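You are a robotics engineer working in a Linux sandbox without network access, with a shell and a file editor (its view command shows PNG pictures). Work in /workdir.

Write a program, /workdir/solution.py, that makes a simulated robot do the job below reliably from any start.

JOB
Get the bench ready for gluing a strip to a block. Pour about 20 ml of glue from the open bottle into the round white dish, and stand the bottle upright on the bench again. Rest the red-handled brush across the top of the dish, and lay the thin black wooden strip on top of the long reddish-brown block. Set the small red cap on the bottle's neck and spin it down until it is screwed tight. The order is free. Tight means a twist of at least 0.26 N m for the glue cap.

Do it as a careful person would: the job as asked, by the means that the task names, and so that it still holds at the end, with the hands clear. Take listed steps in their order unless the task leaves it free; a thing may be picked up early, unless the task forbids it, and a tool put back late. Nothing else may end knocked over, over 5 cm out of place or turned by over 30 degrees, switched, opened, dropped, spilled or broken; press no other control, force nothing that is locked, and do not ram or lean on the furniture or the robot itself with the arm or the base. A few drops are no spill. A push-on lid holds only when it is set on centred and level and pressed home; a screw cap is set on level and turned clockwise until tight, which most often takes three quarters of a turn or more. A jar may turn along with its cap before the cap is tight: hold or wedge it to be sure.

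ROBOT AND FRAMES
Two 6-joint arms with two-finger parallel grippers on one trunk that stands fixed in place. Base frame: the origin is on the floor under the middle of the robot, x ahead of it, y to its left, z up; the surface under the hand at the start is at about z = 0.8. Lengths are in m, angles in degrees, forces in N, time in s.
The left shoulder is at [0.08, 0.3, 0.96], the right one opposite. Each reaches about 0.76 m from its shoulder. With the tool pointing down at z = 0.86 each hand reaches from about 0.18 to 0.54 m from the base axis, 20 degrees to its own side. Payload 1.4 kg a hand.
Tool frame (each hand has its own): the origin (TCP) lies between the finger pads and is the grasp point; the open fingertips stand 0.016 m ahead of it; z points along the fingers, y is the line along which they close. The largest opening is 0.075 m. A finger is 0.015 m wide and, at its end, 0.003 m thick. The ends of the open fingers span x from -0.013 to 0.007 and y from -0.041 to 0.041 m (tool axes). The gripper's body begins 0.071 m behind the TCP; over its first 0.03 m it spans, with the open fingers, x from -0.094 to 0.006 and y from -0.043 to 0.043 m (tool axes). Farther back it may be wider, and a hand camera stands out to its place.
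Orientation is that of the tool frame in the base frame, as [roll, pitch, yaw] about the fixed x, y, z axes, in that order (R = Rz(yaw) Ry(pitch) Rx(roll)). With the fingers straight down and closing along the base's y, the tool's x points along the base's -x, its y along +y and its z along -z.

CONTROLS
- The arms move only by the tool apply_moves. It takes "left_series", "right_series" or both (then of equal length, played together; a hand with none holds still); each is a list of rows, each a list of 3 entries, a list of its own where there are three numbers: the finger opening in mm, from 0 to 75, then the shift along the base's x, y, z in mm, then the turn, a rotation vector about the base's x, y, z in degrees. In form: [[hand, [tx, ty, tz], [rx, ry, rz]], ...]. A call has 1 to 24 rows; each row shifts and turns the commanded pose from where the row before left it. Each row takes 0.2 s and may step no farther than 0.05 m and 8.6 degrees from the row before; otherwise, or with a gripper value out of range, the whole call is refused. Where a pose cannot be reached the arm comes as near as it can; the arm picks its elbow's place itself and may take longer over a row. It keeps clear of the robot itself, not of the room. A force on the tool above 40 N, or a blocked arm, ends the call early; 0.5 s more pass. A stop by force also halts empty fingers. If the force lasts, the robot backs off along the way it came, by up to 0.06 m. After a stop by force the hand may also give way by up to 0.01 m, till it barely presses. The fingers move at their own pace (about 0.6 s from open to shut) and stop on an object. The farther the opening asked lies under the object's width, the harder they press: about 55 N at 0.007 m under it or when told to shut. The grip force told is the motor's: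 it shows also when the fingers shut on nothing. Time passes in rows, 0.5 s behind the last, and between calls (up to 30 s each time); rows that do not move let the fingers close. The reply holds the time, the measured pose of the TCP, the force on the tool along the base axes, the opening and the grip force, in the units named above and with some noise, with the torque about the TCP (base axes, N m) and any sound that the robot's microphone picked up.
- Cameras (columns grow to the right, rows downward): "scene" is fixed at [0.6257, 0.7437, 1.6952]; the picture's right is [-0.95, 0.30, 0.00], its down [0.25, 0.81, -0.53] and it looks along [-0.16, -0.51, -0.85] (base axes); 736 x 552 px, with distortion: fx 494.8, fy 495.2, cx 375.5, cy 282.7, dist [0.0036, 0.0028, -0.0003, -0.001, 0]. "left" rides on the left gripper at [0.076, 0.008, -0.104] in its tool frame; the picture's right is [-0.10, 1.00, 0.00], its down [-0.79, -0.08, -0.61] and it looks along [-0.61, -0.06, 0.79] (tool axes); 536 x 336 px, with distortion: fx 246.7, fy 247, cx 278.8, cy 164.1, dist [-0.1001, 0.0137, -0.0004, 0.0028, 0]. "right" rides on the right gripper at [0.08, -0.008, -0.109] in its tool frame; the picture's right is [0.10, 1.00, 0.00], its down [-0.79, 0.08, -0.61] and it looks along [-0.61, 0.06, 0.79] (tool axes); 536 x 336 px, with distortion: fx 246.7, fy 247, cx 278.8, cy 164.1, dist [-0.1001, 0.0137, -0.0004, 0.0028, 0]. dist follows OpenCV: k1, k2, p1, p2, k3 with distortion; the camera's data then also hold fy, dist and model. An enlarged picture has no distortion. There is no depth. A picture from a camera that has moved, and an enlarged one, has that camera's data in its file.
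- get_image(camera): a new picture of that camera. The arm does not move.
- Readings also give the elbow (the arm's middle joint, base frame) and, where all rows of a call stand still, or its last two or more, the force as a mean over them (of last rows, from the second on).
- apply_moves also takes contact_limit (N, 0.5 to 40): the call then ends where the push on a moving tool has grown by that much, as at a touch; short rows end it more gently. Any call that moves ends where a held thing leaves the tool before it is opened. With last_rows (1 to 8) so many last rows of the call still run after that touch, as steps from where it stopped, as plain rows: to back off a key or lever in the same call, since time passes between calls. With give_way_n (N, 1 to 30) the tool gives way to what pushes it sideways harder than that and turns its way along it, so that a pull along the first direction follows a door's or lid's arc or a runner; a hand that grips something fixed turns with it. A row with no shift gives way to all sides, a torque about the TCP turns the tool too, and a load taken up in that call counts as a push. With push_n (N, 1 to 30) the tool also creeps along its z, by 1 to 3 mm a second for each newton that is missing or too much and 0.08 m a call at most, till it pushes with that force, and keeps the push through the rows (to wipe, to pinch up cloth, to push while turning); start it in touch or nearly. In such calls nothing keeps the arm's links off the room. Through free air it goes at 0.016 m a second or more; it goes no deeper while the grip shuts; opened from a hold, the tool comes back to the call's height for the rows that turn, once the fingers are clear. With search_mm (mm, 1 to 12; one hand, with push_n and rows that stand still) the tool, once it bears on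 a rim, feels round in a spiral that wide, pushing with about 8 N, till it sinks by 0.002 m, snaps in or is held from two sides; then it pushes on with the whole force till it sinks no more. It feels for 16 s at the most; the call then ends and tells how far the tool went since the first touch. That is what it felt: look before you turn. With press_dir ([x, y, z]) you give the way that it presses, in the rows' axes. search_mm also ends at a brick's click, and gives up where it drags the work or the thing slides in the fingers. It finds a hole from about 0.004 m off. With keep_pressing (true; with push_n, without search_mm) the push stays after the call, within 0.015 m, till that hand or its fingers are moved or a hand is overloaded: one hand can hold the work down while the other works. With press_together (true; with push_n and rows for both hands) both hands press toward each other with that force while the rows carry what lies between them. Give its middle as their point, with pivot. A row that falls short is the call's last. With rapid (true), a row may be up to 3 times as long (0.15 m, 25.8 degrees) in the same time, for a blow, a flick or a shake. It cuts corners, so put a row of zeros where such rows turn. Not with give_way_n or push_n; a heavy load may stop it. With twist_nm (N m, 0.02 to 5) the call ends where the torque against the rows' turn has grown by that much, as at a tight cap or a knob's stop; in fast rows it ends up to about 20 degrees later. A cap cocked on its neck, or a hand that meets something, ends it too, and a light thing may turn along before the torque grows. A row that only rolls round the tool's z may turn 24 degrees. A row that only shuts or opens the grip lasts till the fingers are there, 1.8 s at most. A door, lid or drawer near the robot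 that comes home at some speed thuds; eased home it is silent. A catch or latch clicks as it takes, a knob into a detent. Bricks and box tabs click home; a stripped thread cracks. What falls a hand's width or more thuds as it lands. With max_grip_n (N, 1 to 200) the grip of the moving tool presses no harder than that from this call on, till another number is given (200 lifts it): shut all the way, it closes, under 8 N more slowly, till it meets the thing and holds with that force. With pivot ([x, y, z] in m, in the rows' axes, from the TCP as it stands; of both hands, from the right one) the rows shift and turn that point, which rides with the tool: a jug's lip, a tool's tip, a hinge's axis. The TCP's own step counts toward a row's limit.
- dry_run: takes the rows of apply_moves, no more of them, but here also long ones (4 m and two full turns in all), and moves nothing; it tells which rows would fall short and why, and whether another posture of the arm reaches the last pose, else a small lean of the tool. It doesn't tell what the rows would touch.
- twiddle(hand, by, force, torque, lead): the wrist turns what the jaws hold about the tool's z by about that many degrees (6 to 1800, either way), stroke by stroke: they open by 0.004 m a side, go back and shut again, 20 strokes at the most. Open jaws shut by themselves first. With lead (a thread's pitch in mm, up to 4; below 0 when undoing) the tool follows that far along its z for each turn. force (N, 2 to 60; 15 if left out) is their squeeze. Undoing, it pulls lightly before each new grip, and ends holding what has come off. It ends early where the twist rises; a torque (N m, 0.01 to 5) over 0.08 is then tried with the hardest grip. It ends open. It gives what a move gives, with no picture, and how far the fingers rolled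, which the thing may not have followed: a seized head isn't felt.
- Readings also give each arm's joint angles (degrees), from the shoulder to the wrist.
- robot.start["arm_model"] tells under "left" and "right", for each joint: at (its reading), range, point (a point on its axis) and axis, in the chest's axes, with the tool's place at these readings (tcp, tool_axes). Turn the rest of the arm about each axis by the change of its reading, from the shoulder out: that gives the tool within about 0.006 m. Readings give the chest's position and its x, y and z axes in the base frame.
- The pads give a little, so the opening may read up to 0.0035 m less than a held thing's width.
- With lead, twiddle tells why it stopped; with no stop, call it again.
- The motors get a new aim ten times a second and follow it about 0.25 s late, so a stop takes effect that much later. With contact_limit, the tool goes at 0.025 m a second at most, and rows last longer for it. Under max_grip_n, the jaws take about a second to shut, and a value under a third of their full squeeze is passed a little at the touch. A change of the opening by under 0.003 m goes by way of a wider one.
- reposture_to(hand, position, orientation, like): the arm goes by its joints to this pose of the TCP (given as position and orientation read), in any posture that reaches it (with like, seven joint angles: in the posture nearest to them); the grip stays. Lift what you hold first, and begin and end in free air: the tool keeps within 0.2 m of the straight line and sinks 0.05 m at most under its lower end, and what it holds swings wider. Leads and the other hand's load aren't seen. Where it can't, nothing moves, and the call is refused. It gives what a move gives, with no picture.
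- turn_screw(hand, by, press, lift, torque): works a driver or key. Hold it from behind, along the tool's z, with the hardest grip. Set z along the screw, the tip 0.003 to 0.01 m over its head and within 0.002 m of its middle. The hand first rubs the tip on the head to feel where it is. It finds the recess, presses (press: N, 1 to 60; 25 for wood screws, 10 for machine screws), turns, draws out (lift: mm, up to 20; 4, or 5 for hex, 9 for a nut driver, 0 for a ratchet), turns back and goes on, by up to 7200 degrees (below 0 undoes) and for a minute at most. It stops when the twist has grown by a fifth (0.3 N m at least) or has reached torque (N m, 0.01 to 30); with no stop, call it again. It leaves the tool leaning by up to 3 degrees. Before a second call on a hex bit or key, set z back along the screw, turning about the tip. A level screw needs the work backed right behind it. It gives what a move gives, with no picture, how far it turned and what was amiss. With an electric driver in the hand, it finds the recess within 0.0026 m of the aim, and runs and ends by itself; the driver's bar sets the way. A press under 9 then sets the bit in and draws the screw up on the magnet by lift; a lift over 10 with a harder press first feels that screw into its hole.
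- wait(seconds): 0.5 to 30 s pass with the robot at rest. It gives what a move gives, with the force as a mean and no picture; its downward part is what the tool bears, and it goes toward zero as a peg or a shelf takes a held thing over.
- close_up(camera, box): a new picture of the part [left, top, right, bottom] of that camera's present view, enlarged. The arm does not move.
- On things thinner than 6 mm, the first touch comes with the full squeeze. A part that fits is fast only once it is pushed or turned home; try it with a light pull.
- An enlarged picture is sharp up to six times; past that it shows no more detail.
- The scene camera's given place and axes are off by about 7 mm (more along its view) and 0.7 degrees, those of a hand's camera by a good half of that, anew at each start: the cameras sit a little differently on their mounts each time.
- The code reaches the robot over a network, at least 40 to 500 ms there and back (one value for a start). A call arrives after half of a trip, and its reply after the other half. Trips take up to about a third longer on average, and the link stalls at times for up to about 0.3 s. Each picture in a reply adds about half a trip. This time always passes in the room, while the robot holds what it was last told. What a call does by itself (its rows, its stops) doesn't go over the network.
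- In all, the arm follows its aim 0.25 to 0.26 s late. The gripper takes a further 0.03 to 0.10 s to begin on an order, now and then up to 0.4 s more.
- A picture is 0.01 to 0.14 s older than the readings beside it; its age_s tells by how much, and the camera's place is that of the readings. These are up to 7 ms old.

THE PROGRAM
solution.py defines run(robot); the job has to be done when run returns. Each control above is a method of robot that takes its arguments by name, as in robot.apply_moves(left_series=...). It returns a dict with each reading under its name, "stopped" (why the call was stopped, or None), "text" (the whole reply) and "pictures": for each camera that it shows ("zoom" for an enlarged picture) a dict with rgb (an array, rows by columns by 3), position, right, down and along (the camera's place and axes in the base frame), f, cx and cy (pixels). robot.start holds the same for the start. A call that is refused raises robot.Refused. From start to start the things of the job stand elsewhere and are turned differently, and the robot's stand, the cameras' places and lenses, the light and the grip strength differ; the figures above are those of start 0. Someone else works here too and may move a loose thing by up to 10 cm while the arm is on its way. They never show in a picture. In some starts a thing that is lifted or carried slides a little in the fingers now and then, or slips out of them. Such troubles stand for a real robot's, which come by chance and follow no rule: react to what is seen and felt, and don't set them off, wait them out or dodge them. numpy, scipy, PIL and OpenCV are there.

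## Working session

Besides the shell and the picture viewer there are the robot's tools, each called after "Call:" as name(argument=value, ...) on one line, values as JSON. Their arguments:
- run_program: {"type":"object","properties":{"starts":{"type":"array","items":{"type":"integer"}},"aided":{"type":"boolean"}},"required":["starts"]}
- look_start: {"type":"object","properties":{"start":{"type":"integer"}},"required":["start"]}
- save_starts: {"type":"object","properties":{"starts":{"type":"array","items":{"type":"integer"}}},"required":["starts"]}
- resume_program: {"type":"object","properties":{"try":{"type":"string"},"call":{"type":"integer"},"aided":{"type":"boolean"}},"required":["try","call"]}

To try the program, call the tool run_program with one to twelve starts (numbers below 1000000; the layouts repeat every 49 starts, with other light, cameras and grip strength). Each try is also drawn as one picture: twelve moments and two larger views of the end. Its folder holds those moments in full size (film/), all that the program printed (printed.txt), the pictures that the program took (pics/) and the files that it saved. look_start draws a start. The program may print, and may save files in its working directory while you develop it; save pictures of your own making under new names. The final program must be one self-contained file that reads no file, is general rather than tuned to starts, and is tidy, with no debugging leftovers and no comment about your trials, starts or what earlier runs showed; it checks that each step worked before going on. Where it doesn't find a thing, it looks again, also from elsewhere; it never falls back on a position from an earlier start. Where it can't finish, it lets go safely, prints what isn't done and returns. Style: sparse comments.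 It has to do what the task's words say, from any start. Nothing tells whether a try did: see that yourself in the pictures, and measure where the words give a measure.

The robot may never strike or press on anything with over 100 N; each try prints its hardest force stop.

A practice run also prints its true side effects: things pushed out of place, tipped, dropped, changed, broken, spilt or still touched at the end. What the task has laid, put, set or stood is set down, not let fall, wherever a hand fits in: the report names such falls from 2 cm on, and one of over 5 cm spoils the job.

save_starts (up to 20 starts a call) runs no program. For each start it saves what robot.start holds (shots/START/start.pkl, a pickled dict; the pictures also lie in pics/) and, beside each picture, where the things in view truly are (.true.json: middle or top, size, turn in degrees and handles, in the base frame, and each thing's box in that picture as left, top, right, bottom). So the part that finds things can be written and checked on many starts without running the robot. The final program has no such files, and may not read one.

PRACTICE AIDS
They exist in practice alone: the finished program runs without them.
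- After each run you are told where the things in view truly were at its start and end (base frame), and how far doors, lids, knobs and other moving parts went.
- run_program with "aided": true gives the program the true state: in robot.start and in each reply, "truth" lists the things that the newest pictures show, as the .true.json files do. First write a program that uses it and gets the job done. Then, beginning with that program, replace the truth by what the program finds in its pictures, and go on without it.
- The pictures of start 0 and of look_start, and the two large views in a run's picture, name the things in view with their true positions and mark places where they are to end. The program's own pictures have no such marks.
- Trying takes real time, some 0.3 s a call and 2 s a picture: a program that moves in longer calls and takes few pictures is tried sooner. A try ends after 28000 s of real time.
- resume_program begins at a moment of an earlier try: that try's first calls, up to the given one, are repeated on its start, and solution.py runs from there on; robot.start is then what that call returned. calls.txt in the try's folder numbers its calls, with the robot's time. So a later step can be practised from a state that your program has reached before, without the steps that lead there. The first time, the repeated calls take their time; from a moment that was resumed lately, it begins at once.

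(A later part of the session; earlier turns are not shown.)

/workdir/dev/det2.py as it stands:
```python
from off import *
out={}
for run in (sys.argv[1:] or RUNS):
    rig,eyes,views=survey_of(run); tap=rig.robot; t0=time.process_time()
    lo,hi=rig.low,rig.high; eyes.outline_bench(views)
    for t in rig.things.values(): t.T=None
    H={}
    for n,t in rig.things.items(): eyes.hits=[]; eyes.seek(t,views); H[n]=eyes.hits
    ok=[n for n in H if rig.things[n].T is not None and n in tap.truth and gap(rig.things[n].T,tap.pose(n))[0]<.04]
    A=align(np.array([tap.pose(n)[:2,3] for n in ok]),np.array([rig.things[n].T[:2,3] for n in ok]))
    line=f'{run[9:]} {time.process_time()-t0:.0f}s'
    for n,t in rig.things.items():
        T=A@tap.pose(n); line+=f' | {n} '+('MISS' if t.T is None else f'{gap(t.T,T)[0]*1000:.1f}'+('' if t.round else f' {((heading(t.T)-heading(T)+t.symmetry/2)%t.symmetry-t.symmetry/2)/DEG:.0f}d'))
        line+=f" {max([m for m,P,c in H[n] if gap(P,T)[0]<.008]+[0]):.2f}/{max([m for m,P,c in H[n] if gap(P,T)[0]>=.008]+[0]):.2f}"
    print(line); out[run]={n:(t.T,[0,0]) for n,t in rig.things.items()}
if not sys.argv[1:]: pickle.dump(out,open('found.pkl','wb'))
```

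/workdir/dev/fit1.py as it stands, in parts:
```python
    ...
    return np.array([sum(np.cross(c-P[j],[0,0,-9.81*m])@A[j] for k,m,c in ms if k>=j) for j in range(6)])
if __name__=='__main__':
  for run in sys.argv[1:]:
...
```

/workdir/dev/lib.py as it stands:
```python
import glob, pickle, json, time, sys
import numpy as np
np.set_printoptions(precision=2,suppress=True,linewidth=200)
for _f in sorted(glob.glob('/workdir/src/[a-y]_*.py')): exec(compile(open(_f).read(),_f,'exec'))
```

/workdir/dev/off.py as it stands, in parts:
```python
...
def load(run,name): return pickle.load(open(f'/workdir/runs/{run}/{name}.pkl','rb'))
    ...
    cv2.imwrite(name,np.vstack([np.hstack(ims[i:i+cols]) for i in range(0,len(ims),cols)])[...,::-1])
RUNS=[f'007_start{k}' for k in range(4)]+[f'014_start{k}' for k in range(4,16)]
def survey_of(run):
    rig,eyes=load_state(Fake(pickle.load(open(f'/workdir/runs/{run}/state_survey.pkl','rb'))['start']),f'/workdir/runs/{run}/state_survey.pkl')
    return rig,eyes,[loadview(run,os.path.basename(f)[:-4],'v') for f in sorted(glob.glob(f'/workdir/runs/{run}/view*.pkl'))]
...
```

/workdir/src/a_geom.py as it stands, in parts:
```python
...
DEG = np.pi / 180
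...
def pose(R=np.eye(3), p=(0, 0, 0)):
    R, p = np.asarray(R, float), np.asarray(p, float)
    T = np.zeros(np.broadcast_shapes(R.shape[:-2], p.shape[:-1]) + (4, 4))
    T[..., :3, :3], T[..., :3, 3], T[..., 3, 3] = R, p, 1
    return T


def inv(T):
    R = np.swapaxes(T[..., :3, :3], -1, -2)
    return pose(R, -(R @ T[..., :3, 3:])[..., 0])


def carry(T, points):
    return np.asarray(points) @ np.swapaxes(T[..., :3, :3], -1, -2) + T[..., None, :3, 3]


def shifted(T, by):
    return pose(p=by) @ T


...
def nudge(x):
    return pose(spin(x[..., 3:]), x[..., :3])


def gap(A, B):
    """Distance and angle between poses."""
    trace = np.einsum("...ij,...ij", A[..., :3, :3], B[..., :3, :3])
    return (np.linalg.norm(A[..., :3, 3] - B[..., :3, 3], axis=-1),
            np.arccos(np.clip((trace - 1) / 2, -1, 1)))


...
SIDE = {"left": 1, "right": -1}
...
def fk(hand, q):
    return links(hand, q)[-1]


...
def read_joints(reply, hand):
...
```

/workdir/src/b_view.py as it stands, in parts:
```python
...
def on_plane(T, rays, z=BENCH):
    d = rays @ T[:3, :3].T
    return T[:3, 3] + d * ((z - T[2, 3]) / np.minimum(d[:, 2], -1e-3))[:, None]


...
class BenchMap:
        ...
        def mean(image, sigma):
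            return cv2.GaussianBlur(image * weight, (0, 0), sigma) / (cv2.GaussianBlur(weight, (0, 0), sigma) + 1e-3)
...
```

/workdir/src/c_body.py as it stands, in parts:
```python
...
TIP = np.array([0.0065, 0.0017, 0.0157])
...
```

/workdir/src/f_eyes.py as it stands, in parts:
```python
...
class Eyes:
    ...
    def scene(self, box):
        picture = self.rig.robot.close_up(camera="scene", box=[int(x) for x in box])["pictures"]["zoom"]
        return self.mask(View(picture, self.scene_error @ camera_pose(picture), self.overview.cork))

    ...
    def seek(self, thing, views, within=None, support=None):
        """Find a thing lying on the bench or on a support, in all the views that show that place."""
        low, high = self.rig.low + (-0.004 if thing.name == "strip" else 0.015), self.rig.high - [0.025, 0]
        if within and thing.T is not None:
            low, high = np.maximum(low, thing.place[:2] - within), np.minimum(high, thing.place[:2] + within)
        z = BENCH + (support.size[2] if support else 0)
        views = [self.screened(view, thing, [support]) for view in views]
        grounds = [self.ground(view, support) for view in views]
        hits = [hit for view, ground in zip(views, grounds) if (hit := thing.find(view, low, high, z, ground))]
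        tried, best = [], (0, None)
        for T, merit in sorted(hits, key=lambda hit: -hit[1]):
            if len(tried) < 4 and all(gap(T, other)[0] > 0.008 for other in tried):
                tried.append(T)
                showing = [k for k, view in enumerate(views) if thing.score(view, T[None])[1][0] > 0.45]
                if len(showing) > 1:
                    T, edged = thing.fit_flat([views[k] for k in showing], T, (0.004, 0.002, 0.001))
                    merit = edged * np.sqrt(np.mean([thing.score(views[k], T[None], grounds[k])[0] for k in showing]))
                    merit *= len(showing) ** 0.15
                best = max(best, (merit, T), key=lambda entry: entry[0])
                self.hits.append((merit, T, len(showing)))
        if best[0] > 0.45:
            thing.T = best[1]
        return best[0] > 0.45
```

```bash
cd /workdir; python - <<'E'
s=open('src/f_eyes.py').read()
s=s.replace('''                best = max(best, (merit, T), key=lambda entry: entry[0])
''','''                if (T[:2, 3] > low - 0.004).all() and (T[:2, 3] < high + 0.01).all():
                    best = max(best, (merit, T), key=lambda entry: entry[0])
                else: merit = 0
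''')
open('src/f_eyes.py','w').write(s)
s=open('dev/off.py').read()
s=s.replace("RUNS=[f'007_start{k}' for k in range(4)]+[f'014_start{k}' for k in range(4,16)]","CAL=[f'015_start{k}' for k in [1,7,12,*range(16,25)]]\nRUNS=[f'007_start{k}' for k in (0,2,3)]+[f'014_start{k}' for k in range(4,16) if k not in(7,12)]+CAL")
open('dev/off.py','w').write(s)
E
cd dev; python det2.py | tail -13 | cut -c1-230
cat > cal.py <<'E'
from off import *
F=pickle.load(open('found.pkl','rb'))
def data(run):
    rig,eyes,views=survey_of(run); tap=rig.robot; c=load(run,'calib')
    ok=[n for n in ('bottle','dish','block','cap','strip') if F[run][n][0] is not None and gap(F[run][n][0],tap.pose(n))[0]<.04]
    P=np.array([F[run][n][0][:3,3] for n in ok]); c['rays']=(P-eyes.overview.T[:3,3])@eyes.overview.T[:3,:3]; c['true']=np.array([tap.pose(n)[:3,3] for n in ok]); return c
def sim(a,b):
    a,b=a[:,:2]@[1,1j],b[:,:2]@[1,1j]; k=np.vdot(a-a.mean(),b-b.mean())/np.vdot(a-a.mean(),a-a.mean()); return 100*(abs(k)-1),np.angle(k)/DEG,abs(b.mean()-a.mean())*1000
def gravity(hand,q):
    # lever of the tool's weight about each joint
    T=fk(hand,q); p=T[:3,3]-.1*T[:3,2]; out=[]
    for j in range(6):
        d=np.zeros(6); d[j]=1e-4; U=fk(hand,q+d); out.append(((U[:3,3]-.1*U[:3,2])-p)[2]/1e-4)
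    return np.array(out)
def calib(c,shot=(.0007,.12),scene=(.01,.01,.02,1),off=(1.2,.7,1,1.8,2.2,2.2),mnt=(.004,.004,.008,1.2),known=False,loss='soft_l1',play=0,base=0):
    hands=['left','right']; shots=[s for s in c['shots'] if s[2]]; oT=c['oT']
    ends=np.array([TIP*[1,s,1]+[0,s*.0375,0] for s in(-1,1)])
    a=np.r_[np.array(off)*DEG,mnt[:3],[mnt[3]*DEG]*3]; spread=np.r_[scene[:3],[scene[3]*DEG]*3,a,a,np.tile([shot[0]]*3+[shot[1]*DEG]*3 if not play else np.array(play)*DEG,len(shots))]
    def cam(x,k):
        h,r,_=shots[k]; o=x[6+12*hands.index(h):][:12]; e=x[30+6*k:][:6]
        return fk(h,r+o[:6]+e)@c['mounts'][h]@nudge(o[6:]) if play else fk(h,r+o[:6])@c['mounts'][h]@nudge(o[6:])@nudge(e)
    def f(x):
        e=[x/spread]; S=oT@nudge(x[:6])
        for k,(h,r,fd) in enumerate(shots):
            rays,pts=(a[::len(a)//25+1] for a in fd); e.append((on_plane(cam(x,k),rays)-on_plane(S,(pts-oT[:3,3])@oT[:3,:3]))[:,:2].ravel()/.0003)
        for k,h in enumerate(hands):
            L=carry(inv(c['mounts'][h]@nudge(x[12+12*k:][:6])),ends); e.append((L[:,:2]/L[:,2:]-c['tips'][h][:,:2]).ravel()/.0015)
        if known: e.append((on_plane(S,c['rays'])-c['true'])[:,:2].ravel()/.0004)
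        return np.concatenate(e)
    s=least_squares(f,np.zeros(len(spread)),x_scale=spread,loss=loss,f_scale=2.5,max_nfev=15); x=s.x
    return x,sim(c['true'],on_plane(oT@nudge(x[:6]),c['rays'])),shots,s.fun[len(x):]
D={r:data(r) for r in CAL}
if __name__=='__main__':
  for r,c in D.items():
    print(r,'raw',np.round(sim(c['true'],on_plane(c['oT'],c['rays'])),1))
    x,s,shots,res=calib(c,known=True,play=[.5]*6); print('  ',np.round(s,1),'scene',x[:3]*1000,x[3:6]/DEG,'rms',res.std().round(2))
    for k in range(2): print('    off',x[6+12*k:][:6]/DEG,'mount',x[12+12*k:][:3]*1000,x[15+12*k:][:3]/DEG,'sd',x[30:].reshape(-1,6)[[h==['left','right'][k] for h,_,_ in shots]].std(0)/DEG)
E
python cal.py
```

```text
15 5s | bottle 0.5 0.96/0.00 | dish 1.1 0.89/0.00 | block 0.3 -0d 1.04/0.68 | brush 2.7 -2d 0.77/0.00 | cap 0.5 0.77/0.00 | strip 0.3 0d 1.10/0.00 | felt 1.8 0d 0.53/0.24
1 5s | bottle 1.8 0.89/0.00 | dish 2.8 0.82/0.00 | block 2.8 -0d 0.89/0.00 | brush 1.2 0d 0.98/0.00 | cap 1.8 0.95/0.00 | strip 1.4 1d 1.14/0.00 | felt 4.1 1d 0.58/0.00
7 5s | bottle 0.3 0.96/0.00 | dish 0.7 1.19/0.00 | block 0.6 0d 1.13/0.64 | brush 2.0 0d 0.92/0.00 | cap 0.6 1.09/0.00 | strip 0.5 1d 0.90/0.42 | felt 0.2 0d 0.66/0.56
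12 5s | bottle 1.5 0.86/0.00 | dish 1.5 0.81/0.16 | block 3.5 -0d 1.09/0.00 | brush 6.5 0d 0.79/0.00 | cap 1.0 0.96/0.00 | strip 1.7 0d 1.28/0.00 | felt 0.7 0d 0.62/0.54
16 4s | bottle 0.9 0.98/0.00 | dish 0.8 0.88/0.00 | block 1.3 -0d 1.03/0.59 | brush 2.4 -2d 0.78/0.00 | cap 1.0 0.88/0.00 | strip 0.2 -0d 1.06/0.00 | felt 2.7 -0d 0.60/0.00
17 5s | bottle 0.3 0.88/0.00 | dish 2.1 1.10/0.00 | block 1.6 -0d 1.03/0.00 | brush 4.4 -1d 0.47/0.34 | cap 0.3 1.00/0.00 | strip 1.2 0d 1.00/0.31 | felt 1.3 -1d 0.46/0.33
18 4s | bottle 0.7 0.84/0.00 | dish 0.2 1.22/0.00 | block 1.7 1d 1.09/0.55 | brush 3.2 0d 0.96/0.00 | cap 0.8 0.89/0.00 | strip 0.9 0d 1.24/0.00 | felt 0.9 0d 0.56/0.00
19 5s | bottle 2.7 0.57/0.10 | dish 1.8 0.80/0.00 | block 3.6 -1d 0.93/0.00 | brush 1.3 0d 1.03/0.00 | cap 1.4 0.98/0.00 | strip 0.4 -0d 1.00/0.00 | felt 3.2 -0d 0.57/0.29
20 5s | bottle 1.9 0.95/0.00 | dish 1.2 0.95/0.00 | block 1.4 -0d 1.08/0.78 | brush 2.9 1d 0.71/0.00 | cap 0.8 0.91/0.00 | strip 2.6 -0d 0.76/0.26 | felt 2.0 0d 0.53/0.00
21 4s | bottle 0.3 0.73/0.00 | dish 0.5 0.92/0.00 | block 1.2 -0d 0.89/0.00 | brush 2.8 -0d 0.71/0.00 | cap 1.5 0.97/0.00 | strip 0.6 -0d 0.95/0.00 | felt 2.7 0d 0.54/0.40
22 5s | bottle 1.2 0.76/0.00 | dish 1.5 1.11/0.00 | block 1.6 0d 1.11/0.00 | brush 2.9 0d 0.89/0.00 | cap 1.3 0.89/0.00 | strip 0.6 0d 1.15/0.00 | felt 2.1 -0d 0.69/0.45
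23 5s | bottle 1.1 0.84/0.00 | dish 0.4 0.99/0.00 | block 0.7 1d 1.02/0.00 | brush 1.6 1d 1.01/0.00 | cap 0.9 0.96/0.00 | strip 0.4 -0d 0.94/0.38 | felt MISS 0.42/0.00
24 5s | bottle 0.7 0.96/0.00 | dish 3.5 0.86/0.00 | block 2.7 -0d 1.08/0.00 | brush 5.7 0d 0.90/0.00 | cap 0.5 1.12/0.00 | strip 0.5 1d 0.97/0.00 | felt 1.7 0d 0.63/0.43
015_start1 raw [ 0.3  0.6 25.3]
   [ 0.5 -0.5  0.9] scene [  2.23  -1.91 -14.58] [-0.35  0.97  0.65] rms 0.85
    off [-1.26 -0.51  0.2  -1.11 -2.87  1.99] mount [-1.45 -0.35  0.54] [ 0.21 -0.47  0.21] sd [0.14 0.09 0.08 0.11 0.15 0.06]
    off [ 0.56  0.09 -0.24  0.43  1.68 -2.14] mount [-2.16 -1.18  2.17] [-0.46  0.52  0.44] sd [0.09 0.12 0.09 0.1  0.2  0.05]
015_start7 raw [-0.3  0.1 15.1]
   [-0.9 -1.5  3.5] scene [-24.46  -5.32  18.15] [0.1  0.83 1.44] rms 2.18
    off [ 0.84 -2.55  3.07 -5.95  2.78  1.19] mount [ 0.76 -1.65  2.29] [ 0.38 -0.17  0.56] sd [0.44 0.13 0.1  0.27 0.24 0.31]
    off [-0.5   1.81 -1.9   2.12 -0.57  3.72] mount [-1.76 -2.11  7.95] [-0.24 -0.52  1.08] sd [0.17 0.15 0.16 0.22 0.35 0.21]
015_start12 raw [ 3.3 -0.9 19.6]
   [-0.1  0.   0.5] scene [ 9.28  5.38 15.8 ] [-0.25 -0.41 -0.83] rms 0.54
    off [-0.36  0.18 -0.34  0.87 -0.72  2.06] mount [3.05 4.51 3.48] [ 0.08 -0.22 -0.13] sd [0.01 0.11 0.06 0.02 0.09 0.11]
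    off [ 0.37  0.38 -0.69  1.23  0.65 -2.14] mount [ 0.77  0.42 -2.49] [ 0.08  0.29 -0.29] sd [0.06 0.08 0.06 0.09 0.14 0.09]
015_start16 raw [-1.3 -0.9 16.1]
   [-0.   0.1  0.1] scene [-7.65 -5.12 -1.37] [ 0.23 -0.16 -0.99] rms 0.47
    off [-0.31  1.57 -2.19  2.59 -0.88  2.4 ] mount [0.52 1.52 1.23] [ 0.53 -0.23 -0.06] sd [0.15 0.15 0.27 0.15 0.24 0.16]
    off [-0.77  0.55 -0.48  0.93 -1.93 -2.07] mount [ 2.52  2.94 -9.29] [0.42 0.7  0.16] sd [0.11 0.18 0.09 0.14 0.23 0.11]
015_start17 raw [-0.6  0.3 11.8]
   [ 0.1 -0.2  1.1] scene [-2.68 -3.94  2.19] [0.02 0.72 0.15] rms 2.26
    off [-0.03 -0.06  0.43 -0.69  0.57  2.55] mount [ 2.01 -3.75 -1.41] [ 0.04 -0.29  0.23] sd [0.09 0.05 0.02 0.03 0.05 0.09]
    off [-0.82  0.51  0.31  1.23 -1.3   2.22] mount [ 0.01 -1.19  8.51] [ 0.28 -0.04  0.75] sd [0.08 0.09 0.04 0.04 0.11 0.06]
015_start18 raw [ 0.7 -0.3 18. ]
   [-0.3 -0.7  1.9] scene [-7.32  4.75 -1.55] [-0.24 -0.03  0.45] rms 1.13
    off [-0.55 -0.28  0.15 -1.07 -0.49  1.16] mount [-1.02 -0.37 -5.81] [-0.16 -0.08  0.48] sd [0.11 0.07 0.04 0.06 0.08 0.11]
    off [-0.19  0.17 -0.2   1.52  0.2  -0.49] mount [-0.99  1.05 -7.42] [0.31 0.25 0.27] sd [0.07 0.06 0.04 0.05 0.11 0.09]
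015_start19 raw [ 2.7 -0.3 18.7]
   [0.6 0.7 7. ] scene [-3.46 -2.67 12.3 ] [-0.31 -1.07 -0.49] rms 2.28
    off [ 0.35  0.45  0.28  2.83 -0.9  -2.08] mount [-2.58 -1.28 -1.01] [ 0.38 -0.1  -0.33] sd [0.08 0.06 0.03 0.02 0.06 0.06]
    off [ 0.61 -0.1   0.04  1.36  1.43 -1.42] mount [-2.59  3.2  -1.67] [-0.01  0.02  0.05] sd [0.09 0.04 0.04 0.03 0.04 0.06]
015_start20 raw [-0.3  0.7  6.7]
   [0.1 1.1 0.9] scene [ 1.63 -2.32  0.6 ] [ 0.19 -0.04 -0.39] rms 1.93
    off [ 0.62  0.41 -0.05  2.6   0.9  -2.18] mount [-2.8   0.69 -8.48] [ 0.05  0.14 -0.09] sd [0.09 0.08 0.04 0.04 0.14 0.1 ]
    off [ 1.51 -0.45 -0.   -1.41  2.2  -3.37] mount [ -1.3   -1.3  -11.06] [-0.01  0.31 -0.67] sd [0.13 0.13 0.06 0.09 0.13 0.25]
015_start21 raw [-3.  -0.1 22.7]
   [-0.4  0.3  8. ] scene [ 10.27  -1.95 -13.55] [ 0.55 -0.38 -0.26] rms 2.69
    off [-0.49  0.79  0.54  2.29 -2.5  -0.86] mount [-1.11 -0.22 11.92] [ 0.36 -0.03 -0.08] sd [0.07 0.06 0.02 0.03 0.11 0.09]
    off [ 0.53 -0.01  0.31  1.57  0.87 -0.88] mount [-0.49  3.08 -0.15] [ 0.14 -0.21 -0.41] sd [0.13 0.07 0.05 0.03 0.04 0.07]
015_start22 raw [-1.9  0.2 14.7]
   [ 0.2  0.4 10.3] scene [ -8.96  -1.85 -10.83] [ 0.36 -0.36 -0.12] rms 2.93
    off [ 0.66  0.03 -0.05 -1.48  1.68 -0.39] mount [-0.69  0.51  5.73] [0.16 0.04 0.04] sd [0.09 0.06 0.03 0.04 0.08 0.11]
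    off [ 0.72 -0.33 -0.3  -2.07  1.3  -3.2 ] mount [ 2.07  1.81 -1.41] [-0.1   0.74 -1.01] sd [0.12 0.05 0.04 0.07 0.12 0.13]
015_start23 raw [0.3 0.7 5.4]
   [-0.5 -0.7  2. ] scene [-9.8  -1.97  9.47] [-0.06  0.96  1.02] rms 1.02
    off [ 0.44 -0.33  0.39 -0.75  1.56 -0.42] mount [ 4.01 -0.21 -3.2 ] [ 0.32  0.52 -0.29] sd [0.12 0.03 0.08 0.1  0.05 0.06]
    off [-0.32  0.71 -0.44  1.61 -0.44 -0.74] mount [-0.66  0.03  1.17] [0.26 0.07 0.12] sd [0.07 0.07 0.05 0.07 0.1  0.09]
015_start24 raw [0.2 0.1 7.4]
   [0.  0.  0.3] scene [ 7.39 -1.63  1.1 ] [-0.08  0.01  0.04] rms 0.4
    off [ 0.08  1.15 -1.51  2.16 -1.2  -2.71] mount [-1.46 -2.73 -1.17] [ 0.05  0.15 -0.71] sd [0.09 0.09 0.26 0.15 0.19 0.12]
    off [ 0.87  0.25 -0.56  0.6   1.42 -4.82] mount [ 0.88  2.47 -1.97] [ 0.05  0.32 -0.01] sd [0.1  0.15 0.19 0.14 0.14 0.06]
```

```bash
cd /workdir/dev; python - <<'E'
s=open('cal.py').read()
s=s.replace("s=least_squares(f,np.zeros(len(spread)),x_scale=spread,loss=loss,f_scale=2.5,max_nfev=15); x=s.x","""x=np.zeros(len(spread))
    for it in range(6):
        r=f(x); J=np.array([(f(x+d)-r)*1e3 for d in np.diag(spread*1e-3)]).T; w=np.ones(len(r))
        if it>1: w[len(x):]=(1+(r[len(x):]/2)**2)**-.5
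        x=x-spread*np.linalg.lstsq(J*w[:,None],r*w,rcond=None)[0]
    r=f(x)""").replace("s.fun[len(x):]","r[len(x):]")
s=s.replace("x,s,shots,res=calib(c,known=True,play=[.5]*6)","print('  free',np.round(calib(c)[1],1),np.round(calib(c,play=[.15]*6)[1],1));x,s,shots,res=calib(c,known=True,play=[.5]*6)")
open('cal.py','w').write(s)
E
time python cal.py
```

```text
015_start1 raw [ 0.3  0.6 25.3]
  free [ 2.  -0.6  4.2] [ 2.  -0.7  3.9]
   [ 0.1 -0.1  0. ] scene [ 7.74 -1.71 -8.39] [-0.34  0.69  0.36] rms 0.45
    off [-1.48 -1.17  1.21 -1.47 -3.18  1.72] mount [-2.02 -0.4   1.46] [ 0.35 -0.37 -0.14] sd [0.19 0.27 0.35 0.38 0.31 0.19]
    off [ 0.72  0.25 -0.48  0.48  1.65 -2.22] mount [-2.11 -1.5   3.27] [-0.37  0.67  0.35] sd [0.08 0.24 0.32 0.24 0.26 0.06]
015_start7 raw [-0.3  0.1 15.1]
  free [-0.2 -2.9 22.5] [-0.3 -2.9 22. ]
   [ 0.  -0.3  0.4] scene [ 1.65 -7.08  7.75] [ 0.1  -0.15  0.66] rms 0.52
    off [ 0.93 -4.94  6.04 -6.52  2.7   0.59] mount [-0.01 -1.51  0.48] [0.38 0.28 0.28] sd [0.77 0.2  0.44 0.41 0.28 0.65]
    off [-1.    1.69 -2.33  2.69 -0.88  3.26] mount [-3.25 -2.8   8.02] [-0.36  0.23  0.11] sd [0.2  0.14 0.32 0.23 0.2  0.26]
015_start12 raw [ 3.3 -0.9 19.6]
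  free [ 0.7 -0.   2.9] [ 0.4 -0.   2.5]
   [-0.   0.   0.1] scene [ 8.1   6.01 15.71] [-0.22 -0.36 -0.84] rms 0.39
    off [-0.4   0.47 -0.81  1.15 -0.88  2.12] mount [3.17 4.27 3.5 ] [ 0.02 -0.27 -0.25] sd [0.08 0.11 0.11 0.06 0.16 0.1 ]
    off [ 0.37  0.71 -1.2   1.48  0.66 -2.57] mount [ 1.46  0.24 -2.96] [0.1  0.05 0.08] sd [0.09 0.11 0.13 0.11 0.17 0.09]
015_start16 raw [-1.3 -0.9 16.1]
  free [0.2 0.1 7.4] [-0.2  0.1  7.3]
   [-0.1 -0.   0.2] scene [-8.53 -5.17 -0.92] [ 0.24 -0.12 -0.95] rms 0.47
    off [-0.3   1.5  -2.11  2.57 -0.86  2.44] mount [0.48 1.5  1.42] [ 0.53 -0.22 -0.04] sd [0.14 0.15 0.28 0.16 0.23 0.16]
    off [-0.75  0.53 -0.42  0.96 -1.97 -2.04] mount [ 2.71  2.86 -9.4 ] [0.39 0.63 0.16] sd [0.13 0.16 0.11 0.16 0.25 0.11]
015_start17 raw [-0.6  0.3 11.8]
  free [-0.4 -1.   6.4] [-0.7 -1.   6.1]
   [-0.  -0.   0.1] scene [-0.03 -2.67  3.64] [0.08 0.61 0.03] rms 0.4
    off [ 0.08 -0.54  0.59 -0.49  0.59  2.59] mount [ 1.86 -6.04  0.93] [ 0.07 -0.26  0.16] sd [0.18 0.09 0.08 0.15 0.11 0.1 ]
    off [-1.32  1.93 -2.45  3.17 -2.15  1.98] mount [-0.83 -5.07  9.98] [-0.13  0.12  0.21] sd [0.22 0.15 0.39 0.4  0.16 0.26]
015_start18 raw [ 0.7 -0.3 18. ]
  free [ 0.4 -1.2  8.2] [ 0.3 -1.1  7.9]
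   [ 0.  -0.1  0.1] scene [ 1.07  6.96 -4.9 ] [-0.18 -0.4   0.01] rms 0.38
    off [-0.29 -1.31  1.41 -1.41 -0.59  1.4 ] mount [-2.32 -0.46 -4.92] [-0.    0.24  0.01] sd [0.25 0.18 0.17 0.15 0.13 0.19]
    off [-0.09  1.25 -1.79  2.18  0.25 -0.72] mount [-1.53  0.89 -9.97] [0.3  0.59 0.18] sd [0.15 0.1  0.29 0.2  0.16 0.18]
015_start19 raw [ 2.7 -0.3 18.7]
  free [1.1 0.9 8.8] [0.8 0.9 9.4]
   [0.1 0.2 0.5] scene [-3.19 -0.09 14.49] [-0.28 -0.73 -0.13] rms 0.5
    off [ 0.25  2.87 -3.7   4.42 -0.93 -1.86] mount [-2.26 -3.71  0.1 ] [ 0.41 -0.36 -0.25] sd [0.31 0.14 0.46 0.31 0.31 0.32]
    off [ 0.73  1.01 -1.44  1.62  1.85 -1.01] mount [-3.24  3.55 -1.35] [0.25 0.16 0.36] sd [0.12 0.13 0.24 0.12 0.26 0.12]
015_start20 raw [-0.3  0.7  6.7]
  free [ 0.7  2.  10.7] [ 0.4  2.  10.5]
   [-0.   0.3  0.3] scene [-2.07 -1.47  2.  ] [0.24 0.22 0.29] rms 0.64
    off [ 0.59  2.   -2.38  3.41  0.81 -1.7 ] mount [ -2.46   0.3  -10.15] [ 0.09 -0.22  0.02] sd [0.19 0.11 0.33 0.27 0.19 0.21]
    off [ 1.89 -1.86  2.31 -2.69  3.12 -2.71] mount [-2.04  1.07 -9.47] [ 0.51  0.4  -0.18] sd [0.37 0.24 0.38 0.41 0.35 0.34]
015_start21 raw [-3.  -0.1 22.7]
  free [0.2 0.8 9. ] [-0.   0.8  9. ]
   [-0.1  0.2  0.3] scene [  5.58  -2.55 -17.69] [ 0.52 -0.49 -0.02] rms 0.5
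    off [-0.45  3.17 -4.14  4.93 -2.7  -0.73] mount [-0.11 -2.56 13.19] [ 0.28 -0.38 -0.13] sd [0.32 0.15 0.45 0.3  0.23 0.37]
    off [ 0.46  1.37 -2.06  2.43  1.3  -0.7 ] mount [-1.42  3.34  0.34] [ 0.35  0.09 -0.27] sd [0.13 0.08 0.24 0.2  0.13 0.13]
015_start22 raw [-1.9  0.2 14.7]
  free [ 0.7  0.6 14.5] [ 0.7  0.6 14.2]
   [-0.1 -0.   0.2] scene [ -7.38  -6.11 -11.31] [0.15 0.07 0.17] rms 0.37
    off [ 0.85 -1.43  1.58 -1.6   2.02 -0.19] mount [-1.05 -0.63  7.04] [0.19 0.02 0.52] sd [0.31 0.1  0.12 0.17 0.13 0.27]
    off [ 1.14 -2.69  3.15 -3.26  1.61 -3.38] mount [ 4.85  2.19 -0.69] [ 0.12  0.14 -0.12] sd [0.43 0.38 0.45 0.49 0.24 0.44]
015_start23 raw [0.3 0.7 5.4]
  free [-0.2 -1.1  8. ] [-0.3 -1.1  7.6]
   [-0.  -0.1  0.1] scene [-3.7  -1.13  4.58] [-0.05  0.62  0.51] rms 0.4
    off [ 0.71 -0.96  1.12 -0.89  1.47 -1.27] mount [ 5.07 -0.13 -3.75] [0.42 0.24 0.14] sd [0.22 0.06 0.05 0.09 0.05 0.14]
    off [-0.41  1.65 -2.1   2.39 -0.57 -1.56] mount [-0.5  -0.31  0.32] [0.28 0.14 0.26] sd [0.18 0.14 0.35 0.29 0.12 0.25]
015_start24 raw [0.2 0.1 7.4]
  free [0.7 0.3 2.3] [0.5 0.3 2.9]
   [ 0.  -0.1  0.3] scene [ 6.25 -1.62  1.28] [-0.08  0.06  0.11] rms 0.4
    off [ 0.08  1.26 -1.67  2.18 -1.17 -2.69] mount [-1.36 -2.63 -1.15] [ 0.05  0.11 -0.65] sd [0.1  0.08 0.27 0.18 0.18 0.14]
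    off [ 0.88  0.23 -0.54  0.61  1.45 -4.82] mount [ 0.99  2.43 -1.98] [0.06 0.27 0.07] sd [0.11 0.17 0.19 0.15 0.15 0.06]
real	0m16.273s
user	0m30.539s
sys	0m0.200s
```

```bash
cd /workdir/dev; python - <<'E'
s=open('cal.py').read()
s=s.replace("len(shots))]\n","len(shots)),[base+1e-6]*6]\n").replace("return fk(h,r+o[:6]+e)@c['mounts'][h]@nudge(o[6:]) if play else fk(h,r+o[:6])@c['mounts'][h]@nudge(o[6:])@nudge(e)","return shifted(fk(h,r+o[:6]+e)@c['mounts'][h]@nudge(o[6:]) if play else fk(h,r+o[:6])@c['mounts'][h]@nudge(o[6:])@nudge(e),x[-6:][3*hands.index(h):][:3])")
s=s.replace("x[30:].reshape","x[30:-6].reshape").replace("calib(c)[1]","calib(c,base=.02)[1]").replace("play=[.15]*6)","play=[.15]*6,base=.02)").replace("known=True,play=[.5]*6","known=True,play=[.5]*6,base=.03").replace("'mount',x[12","'base',x[-6:][3*k:][:3]*1000,'mount',x[12").replace(",x[15+12*k:][:3]/DEG","")
s=s.replace("from off import *","from off import *\nnp.set_printoptions(precision=1)")
open('cal.py','w').write(s)
E
time python cal.py
```

```text
015_start1 raw [ 0.3  0.6 25.3]
  free [0.9 0.  5.6] [0.6 0.  5.5]
   [-0. -0.  0.] scene [ 8.4 -1.5 -7.3] [-0.3  0.7  0.3] rms 0.44
    off [-0.3 -0.1  0.  -1.5 -2.8  2.9] base [-6.4 -7.5  1.1] mount [-2.4 -0.5  1.6] sd [0.1 0.1 0.1 0.1 0.1 0.1]
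    off [ 0.   0.   0.3 -0.1  1.3 -3. ] base [0.8 4.9 1.9] mount [-1.6 -1.7  3.3] sd [0.1 0.1 0.2 0.1 0.1 0.1]
015_start7 raw [-0.3  0.1 15.1]
  free [ 0.7 -0.2  8.2] [ 0.3 -0.2  8.6]
   [-0. -0.  0.] scene [ 7.2 -7.6  8.1] [ 0.1 -0.4  0.5] rms 0.43
    off [ 1.1 -0.4 -0.8 -4.6  2.4  0.4] base [-25.3  -0.3  -2.2] mount [ 1.3 -1.   0.7] sd [0.1 0.1 0.1 0.1 0.1 0.1]
    off [-0.5  0.2  0.5  1.5 -0.9  3.4] base [ 8.4 -3.   3.1] mount [-3.  -3.1  8. ] sd [0.1 0.  0.1 0.1 0.1 0.1]
015_start12 raw [ 3.3 -0.9 19.6]
  free [ 0.2 -0.4  2.5] [-0.  -0.4  1.7]
   [-0.  -0.   0.1] scene [ 7.7  6.1 15.6] [-0.2 -0.3 -0.8] rms 0.39
    off [-0.3  0.1  0.2  0.7 -0.8  2.3] base [ 2.8 -1.5  2.6] mount [2.6 3.6 3.4] sd [0.  0.1 0.1 0.  0.1 0.2]
    off [ 0.2  0.3  0.1  0.6  0.5 -2.8] base [1.9 1.4 3.2] mount [ 1.7  0.  -2.9] sd [0.1 0.1 0.1 0.1 0.1 0.1]
015_start16 raw [-1.3 -0.9 16.1]
  free [ 0.  -0.1  5.1] [-0.3 -0.2  5.9]
   [-0.   0.   0.2] scene [-8.2 -5.  -1.1] [ 0.2 -0.1 -1. ] rms 0.46
    off [ 0.1  0.3  0.3  1.4 -0.6  2.9] base [ 5.6 -3.3  3.5] mount [-0.1  1.1  1.4] sd [0.1 0.1 0.1 0.  0.1 0. ]
    off [-0.   0.2  0.3  1.1 -1.9 -1.4] base [ 5.3 -4.7  0.9] mount [ 3.9  2.  -9.6] sd [0.1 0.1 0.  0.  0.1 0.1]
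015_start17 raw [-0.6  0.3 11.8]
  free [0.5 0.2 1.7] [0.  0.2 1.7]
   [0. 0. 0.] scene [ 0.7 -2.6  3.1] [ 0.1  0.6 -0. ] rms 0.39
    off [-0.   0.1  0.1 -0.7  0.5  2.4] base [-3.1  0.8  1.9] mount [ 2. -6.  1.] sd [0.1 0.1 0.1 0.1 0.1 0.1]
    off [-0.5  0.3  0.6  1.9 -2.   2.7] base [ 9.1 -5.2  3. ] mount [-0.7 -5.3 10. ] sd [0.1 0.1 0.  0.1 0.1 0. ]
015_start18 raw [ 0.7 -0.3 18. ]
  free [ 0.5 -0.3  7.3] [ 0.2 -0.3  6.2]
   [ 0.  -0.   0.1] scene [ 2.6  6.9 -4.6] [-0.2 -0.5 -0.1] rms 0.37
    off [ 0.1 -0.1  0.  -1.4 -0.5  1.7] base [-7.2 -2.4  1.9] mount [-2.2 -0.4 -4.8] sd [0.1 0.1 0.2 0.1 0.1 0. ]
    off [ 0.1  0.2  0.5  1.1  0.2 -0.6] base [ 5.5 -1.2  3.4] mount [-1.2  0.6 -9.9] sd [0.2 0.  0.1 0.1 0.2 0.1]
015_start19 raw [ 2.7 -0.3 18.7]
  free [1.  0.  0.9] [0.6 0.  0.8]
   [0.1 0.  0.3] scene [-4.3 -0.  14.3] [-0.3 -0.6 -0.1] rms 0.46
    off [ 0.2  0.4  0.8  2.6 -0.7 -1.8] base [13.4 -0.3  4. ] mount [-3.  -4.4  0.1] sd [0.1 0.1 0.1 0.1 0.1 0. ]
    off [ 0.3  0.1  0.4  0.7  1.7 -1.3] base [4.  3.1 2.8] mount [-2.8  3.2 -1.3] sd [0.1 0.1 0.1 0.1 0.1 0. ]
015_start20 raw [-0.3  0.7  6.7]
  free [0.9 0.  5.3] [0.5 0.  5. ]
   [-0.1  0.   0.2] scene [-4.4 -1.9  2.5] [0.2 0.4 0.5] rms 0.56
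    off [ 0.2  0.4  0.6  2.1  0.9 -1.8] base [9.8 2.1 3.3] mount [ -2.9  -0.1 -10.1] sd [0.1 0.1 0.1 0.1 0.1 0.1]
    off [ 0.8 -0.2 -0.6 -2.   2.8 -3.7] base [-11.5   6.6  -2.5] mount [-1.7  2.  -9.3] sd [0.2 0.  0.  0.1 0.  0.1]
015_start21 raw [-3.  -0.1 22.7]
  free [-0.  -0.2  4.5] [-0.5 -0.2  4. ]
   [-0. -0.  0.] scene [  2.1  -2.4 -19.2] [ 0.5 -0.4  0.1] rms 0.47
    off [-0.5  0.5  0.7  3.  -2.5 -0.5] base [15.1 -1.1  4.3] mount [-0.8 -3.3 13.2] sd [0.1 0.1 0.1 0.1 0.1 0.1]
    off [ 0.4  0.4  0.2  1.2  1.2 -0.6] base [5.  0.6 4.2] mount [-1.1  3.   0.3] sd [0.2 0.1 0.1 0.1 0.1 0. ]
015_start22 raw [-1.9  0.2 14.7]
  free [0.4 0.2 2.9] [0.1 0.2 3.4]
   [-0.  0.  0.] scene [ -6.2  -6.3 -11.8] [0.1 0.  0.2] rms 0.35
    off [ 0.7  0.1 -0.3 -1.4  1.8 -0.5] base [-8.   2.2  1.2] mount [-0.6 -0.4  7.1] sd [0.1 0.1 0.1 0.1 0.1 0.1]
    off [ 0.1 -0.1 -0.4 -2.6  1.3 -4.4] base [-14.2   5.7   0.6] mount [ 4.7  2.2 -0.6] sd [0.1 0.1 0.1 0.1 0.1 0.1]
015_start23 raw [0.3 0.7 5.4]
  free [0.6 0.1 2. ] [0.4 0.1 2.1]
   [-0.  0.  0.] scene [-3.1 -1.1  4.2] [-0.   0.6  0.5] rms 0.39
    off [ 0.7 -0.   0.1 -0.9  1.4 -1.4] base [-5.   0.5  1.6] mount [ 5.3 -0.  -3.7] sd [0.1 0.  0.1 0.  0.1 0. ]
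    off [ 0.1  0.2  0.6  1.2 -0.5 -1.1] base [ 7.7 -2.8  3.2] mount [-0.3 -0.6  0.3] sd [0.1 0.  0.1 0.1 0.1 0.1]
015_start24 raw [0.2 0.1 7.4]
  free [ 0.7 -0.2  3.6] [ 0.2 -0.2  3. ]
   [ 0.  -0.1  0.3] scene [ 5.4 -1.5  1.3] [-0.1  0.1  0.2] rms 0.41
    off [ 0.1  0.2  0.5  1.1 -1.1 -2.6] base [ 5.7 -0.2  3. ] mount [-1.7 -2.9 -1.1] sd [0.1 0.  0.1 0.1 0.1 0.1]
    off [ 0.6  0.2  0.2 -0.2  1.3 -5.1] base [-0.3  2.1  3.5] mount [ 1.2  2.3 -1.9] sd [0.1 0.1 0.1 0.1 0.1 0.1]
real	0m15.931s
user	0m30.093s
sys	0m0.173s
```

```bash
cd /workdir/dev; python - <<'E'
s=open('cal.py').read()
s=s.replace("        if known: e.append","        if zero:\n            for k,h in enumerate(hands): e.append((fk(h,c['q0'][h]+x[6+12*k:][:6])[:3,3]-fk(h,c['q0'][h])[:3,3]+x[-6:][3*k:][:3]-[0,0,0])/zero)\n        if known: e.append").replace("base=0):","base=0,zero=0):")
s=s.replace("c=load(run,'calib')\n","c=load(run,'calib'); c['q0']={h:read_joints(tap.start,h) for h in SIDE}\n")
s=s[:s.index("if __name__")]+'''if __name__=='__main__':
  Z=[];O=[]
  for r,c in D.items():
    x,s,shots,res=calib(c,known=True,play=[.15]*6,base=.03)
    for k,h in enumerate(['left','right']): Z.append((fk(h,c['q0'][h]+x[6+12*k:][:6])[:3,3]-fk(h,c['q0'][h])[:3,3]+x[-6:][3*k:][:3])*1000); O.append(x[6+12*k:][:12]/np.r_[[DEG]*6,[.001]*3,[DEG]*3])
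  print(np.mean(Z,0),np.std(Z,0),np.mean(O,0),np.std(O,0))
  for kw in [dict(zero=.002),dict(zero=.002,off=(.5,.3,.5,1.8,1.8,2.5),mnt=(.003,.003,.007,.5),scene=(.006,.006,.012,.5)),dict(zero=.001,off=(.5,.3,.5,1.8,1.8,2.5),mnt=(.003,.003,.007,.5),scene=(.006,.006,.012,.5))]:
    S=np.array([calib(c,play=[.13]*6,base=.03,**kw)[1] for c in D.values()]); print(S.T)
'''
open('cal.py','w').write(s)
E
time python cal.py
```

```text
[-2.   0.1  1.1] [0.8 1.3 0.5] [ 0.2  0.3  0.4 -0.1  0.1 -0.6 -0.1 -0.4 -0.1  0.1  0.1  0. ] [0.4 0.2 0.4 2.1 1.5 2.5 2.5 2.7 5.9 0.3 0.2 0.2]
[[ 0.1 -0.  -0.3 -0.3 -0.1 -0.2  0.1  0.2 -0.7 -0.1  0.  -0.2]
 [-0.  -0.1 -0.1 -0.1  0.1 -0.  -0.  -0.2 -0.   0.1 -0.  -0.2]
 [ 1.   1.8  1.8  2.7  2.5  2.2  2.3  0.6  2.4  1.9  2.4  2.1]]
[[ 0.1  0.1 -0.2 -0.2 -0.  -0.1  0.3  0.3 -0.6 -0.1  0.1 -0.1]
 [-0.  -0.2 -0.2 -0.1  0.1 -0.1 -0.1 -0.1 -0.   0.  -0.  -0.2]
 [ 0.4  1.7  1.2  2.7  2.1  1.6  2.1  1.3  2.   1.4  2.1  1.8]]
[[-0.2 -0.2 -0.4 -0.3 -0.2 -0.3 -0.1  0.1 -0.7 -0.3 -0.1 -0.3]
 [-0.  -0.2 -0.1 -0.1  0.1 -0.1 -0.  -0.2 -0.   0.  -0.  -0.2]
 [ 0.7  1.3  1.7  2.4  2.   1.7  1.8  1.   2.1  1.6  2.   1.4]]
real	0m22.960s
user	0m44.079s
sys	0m0.188s
```

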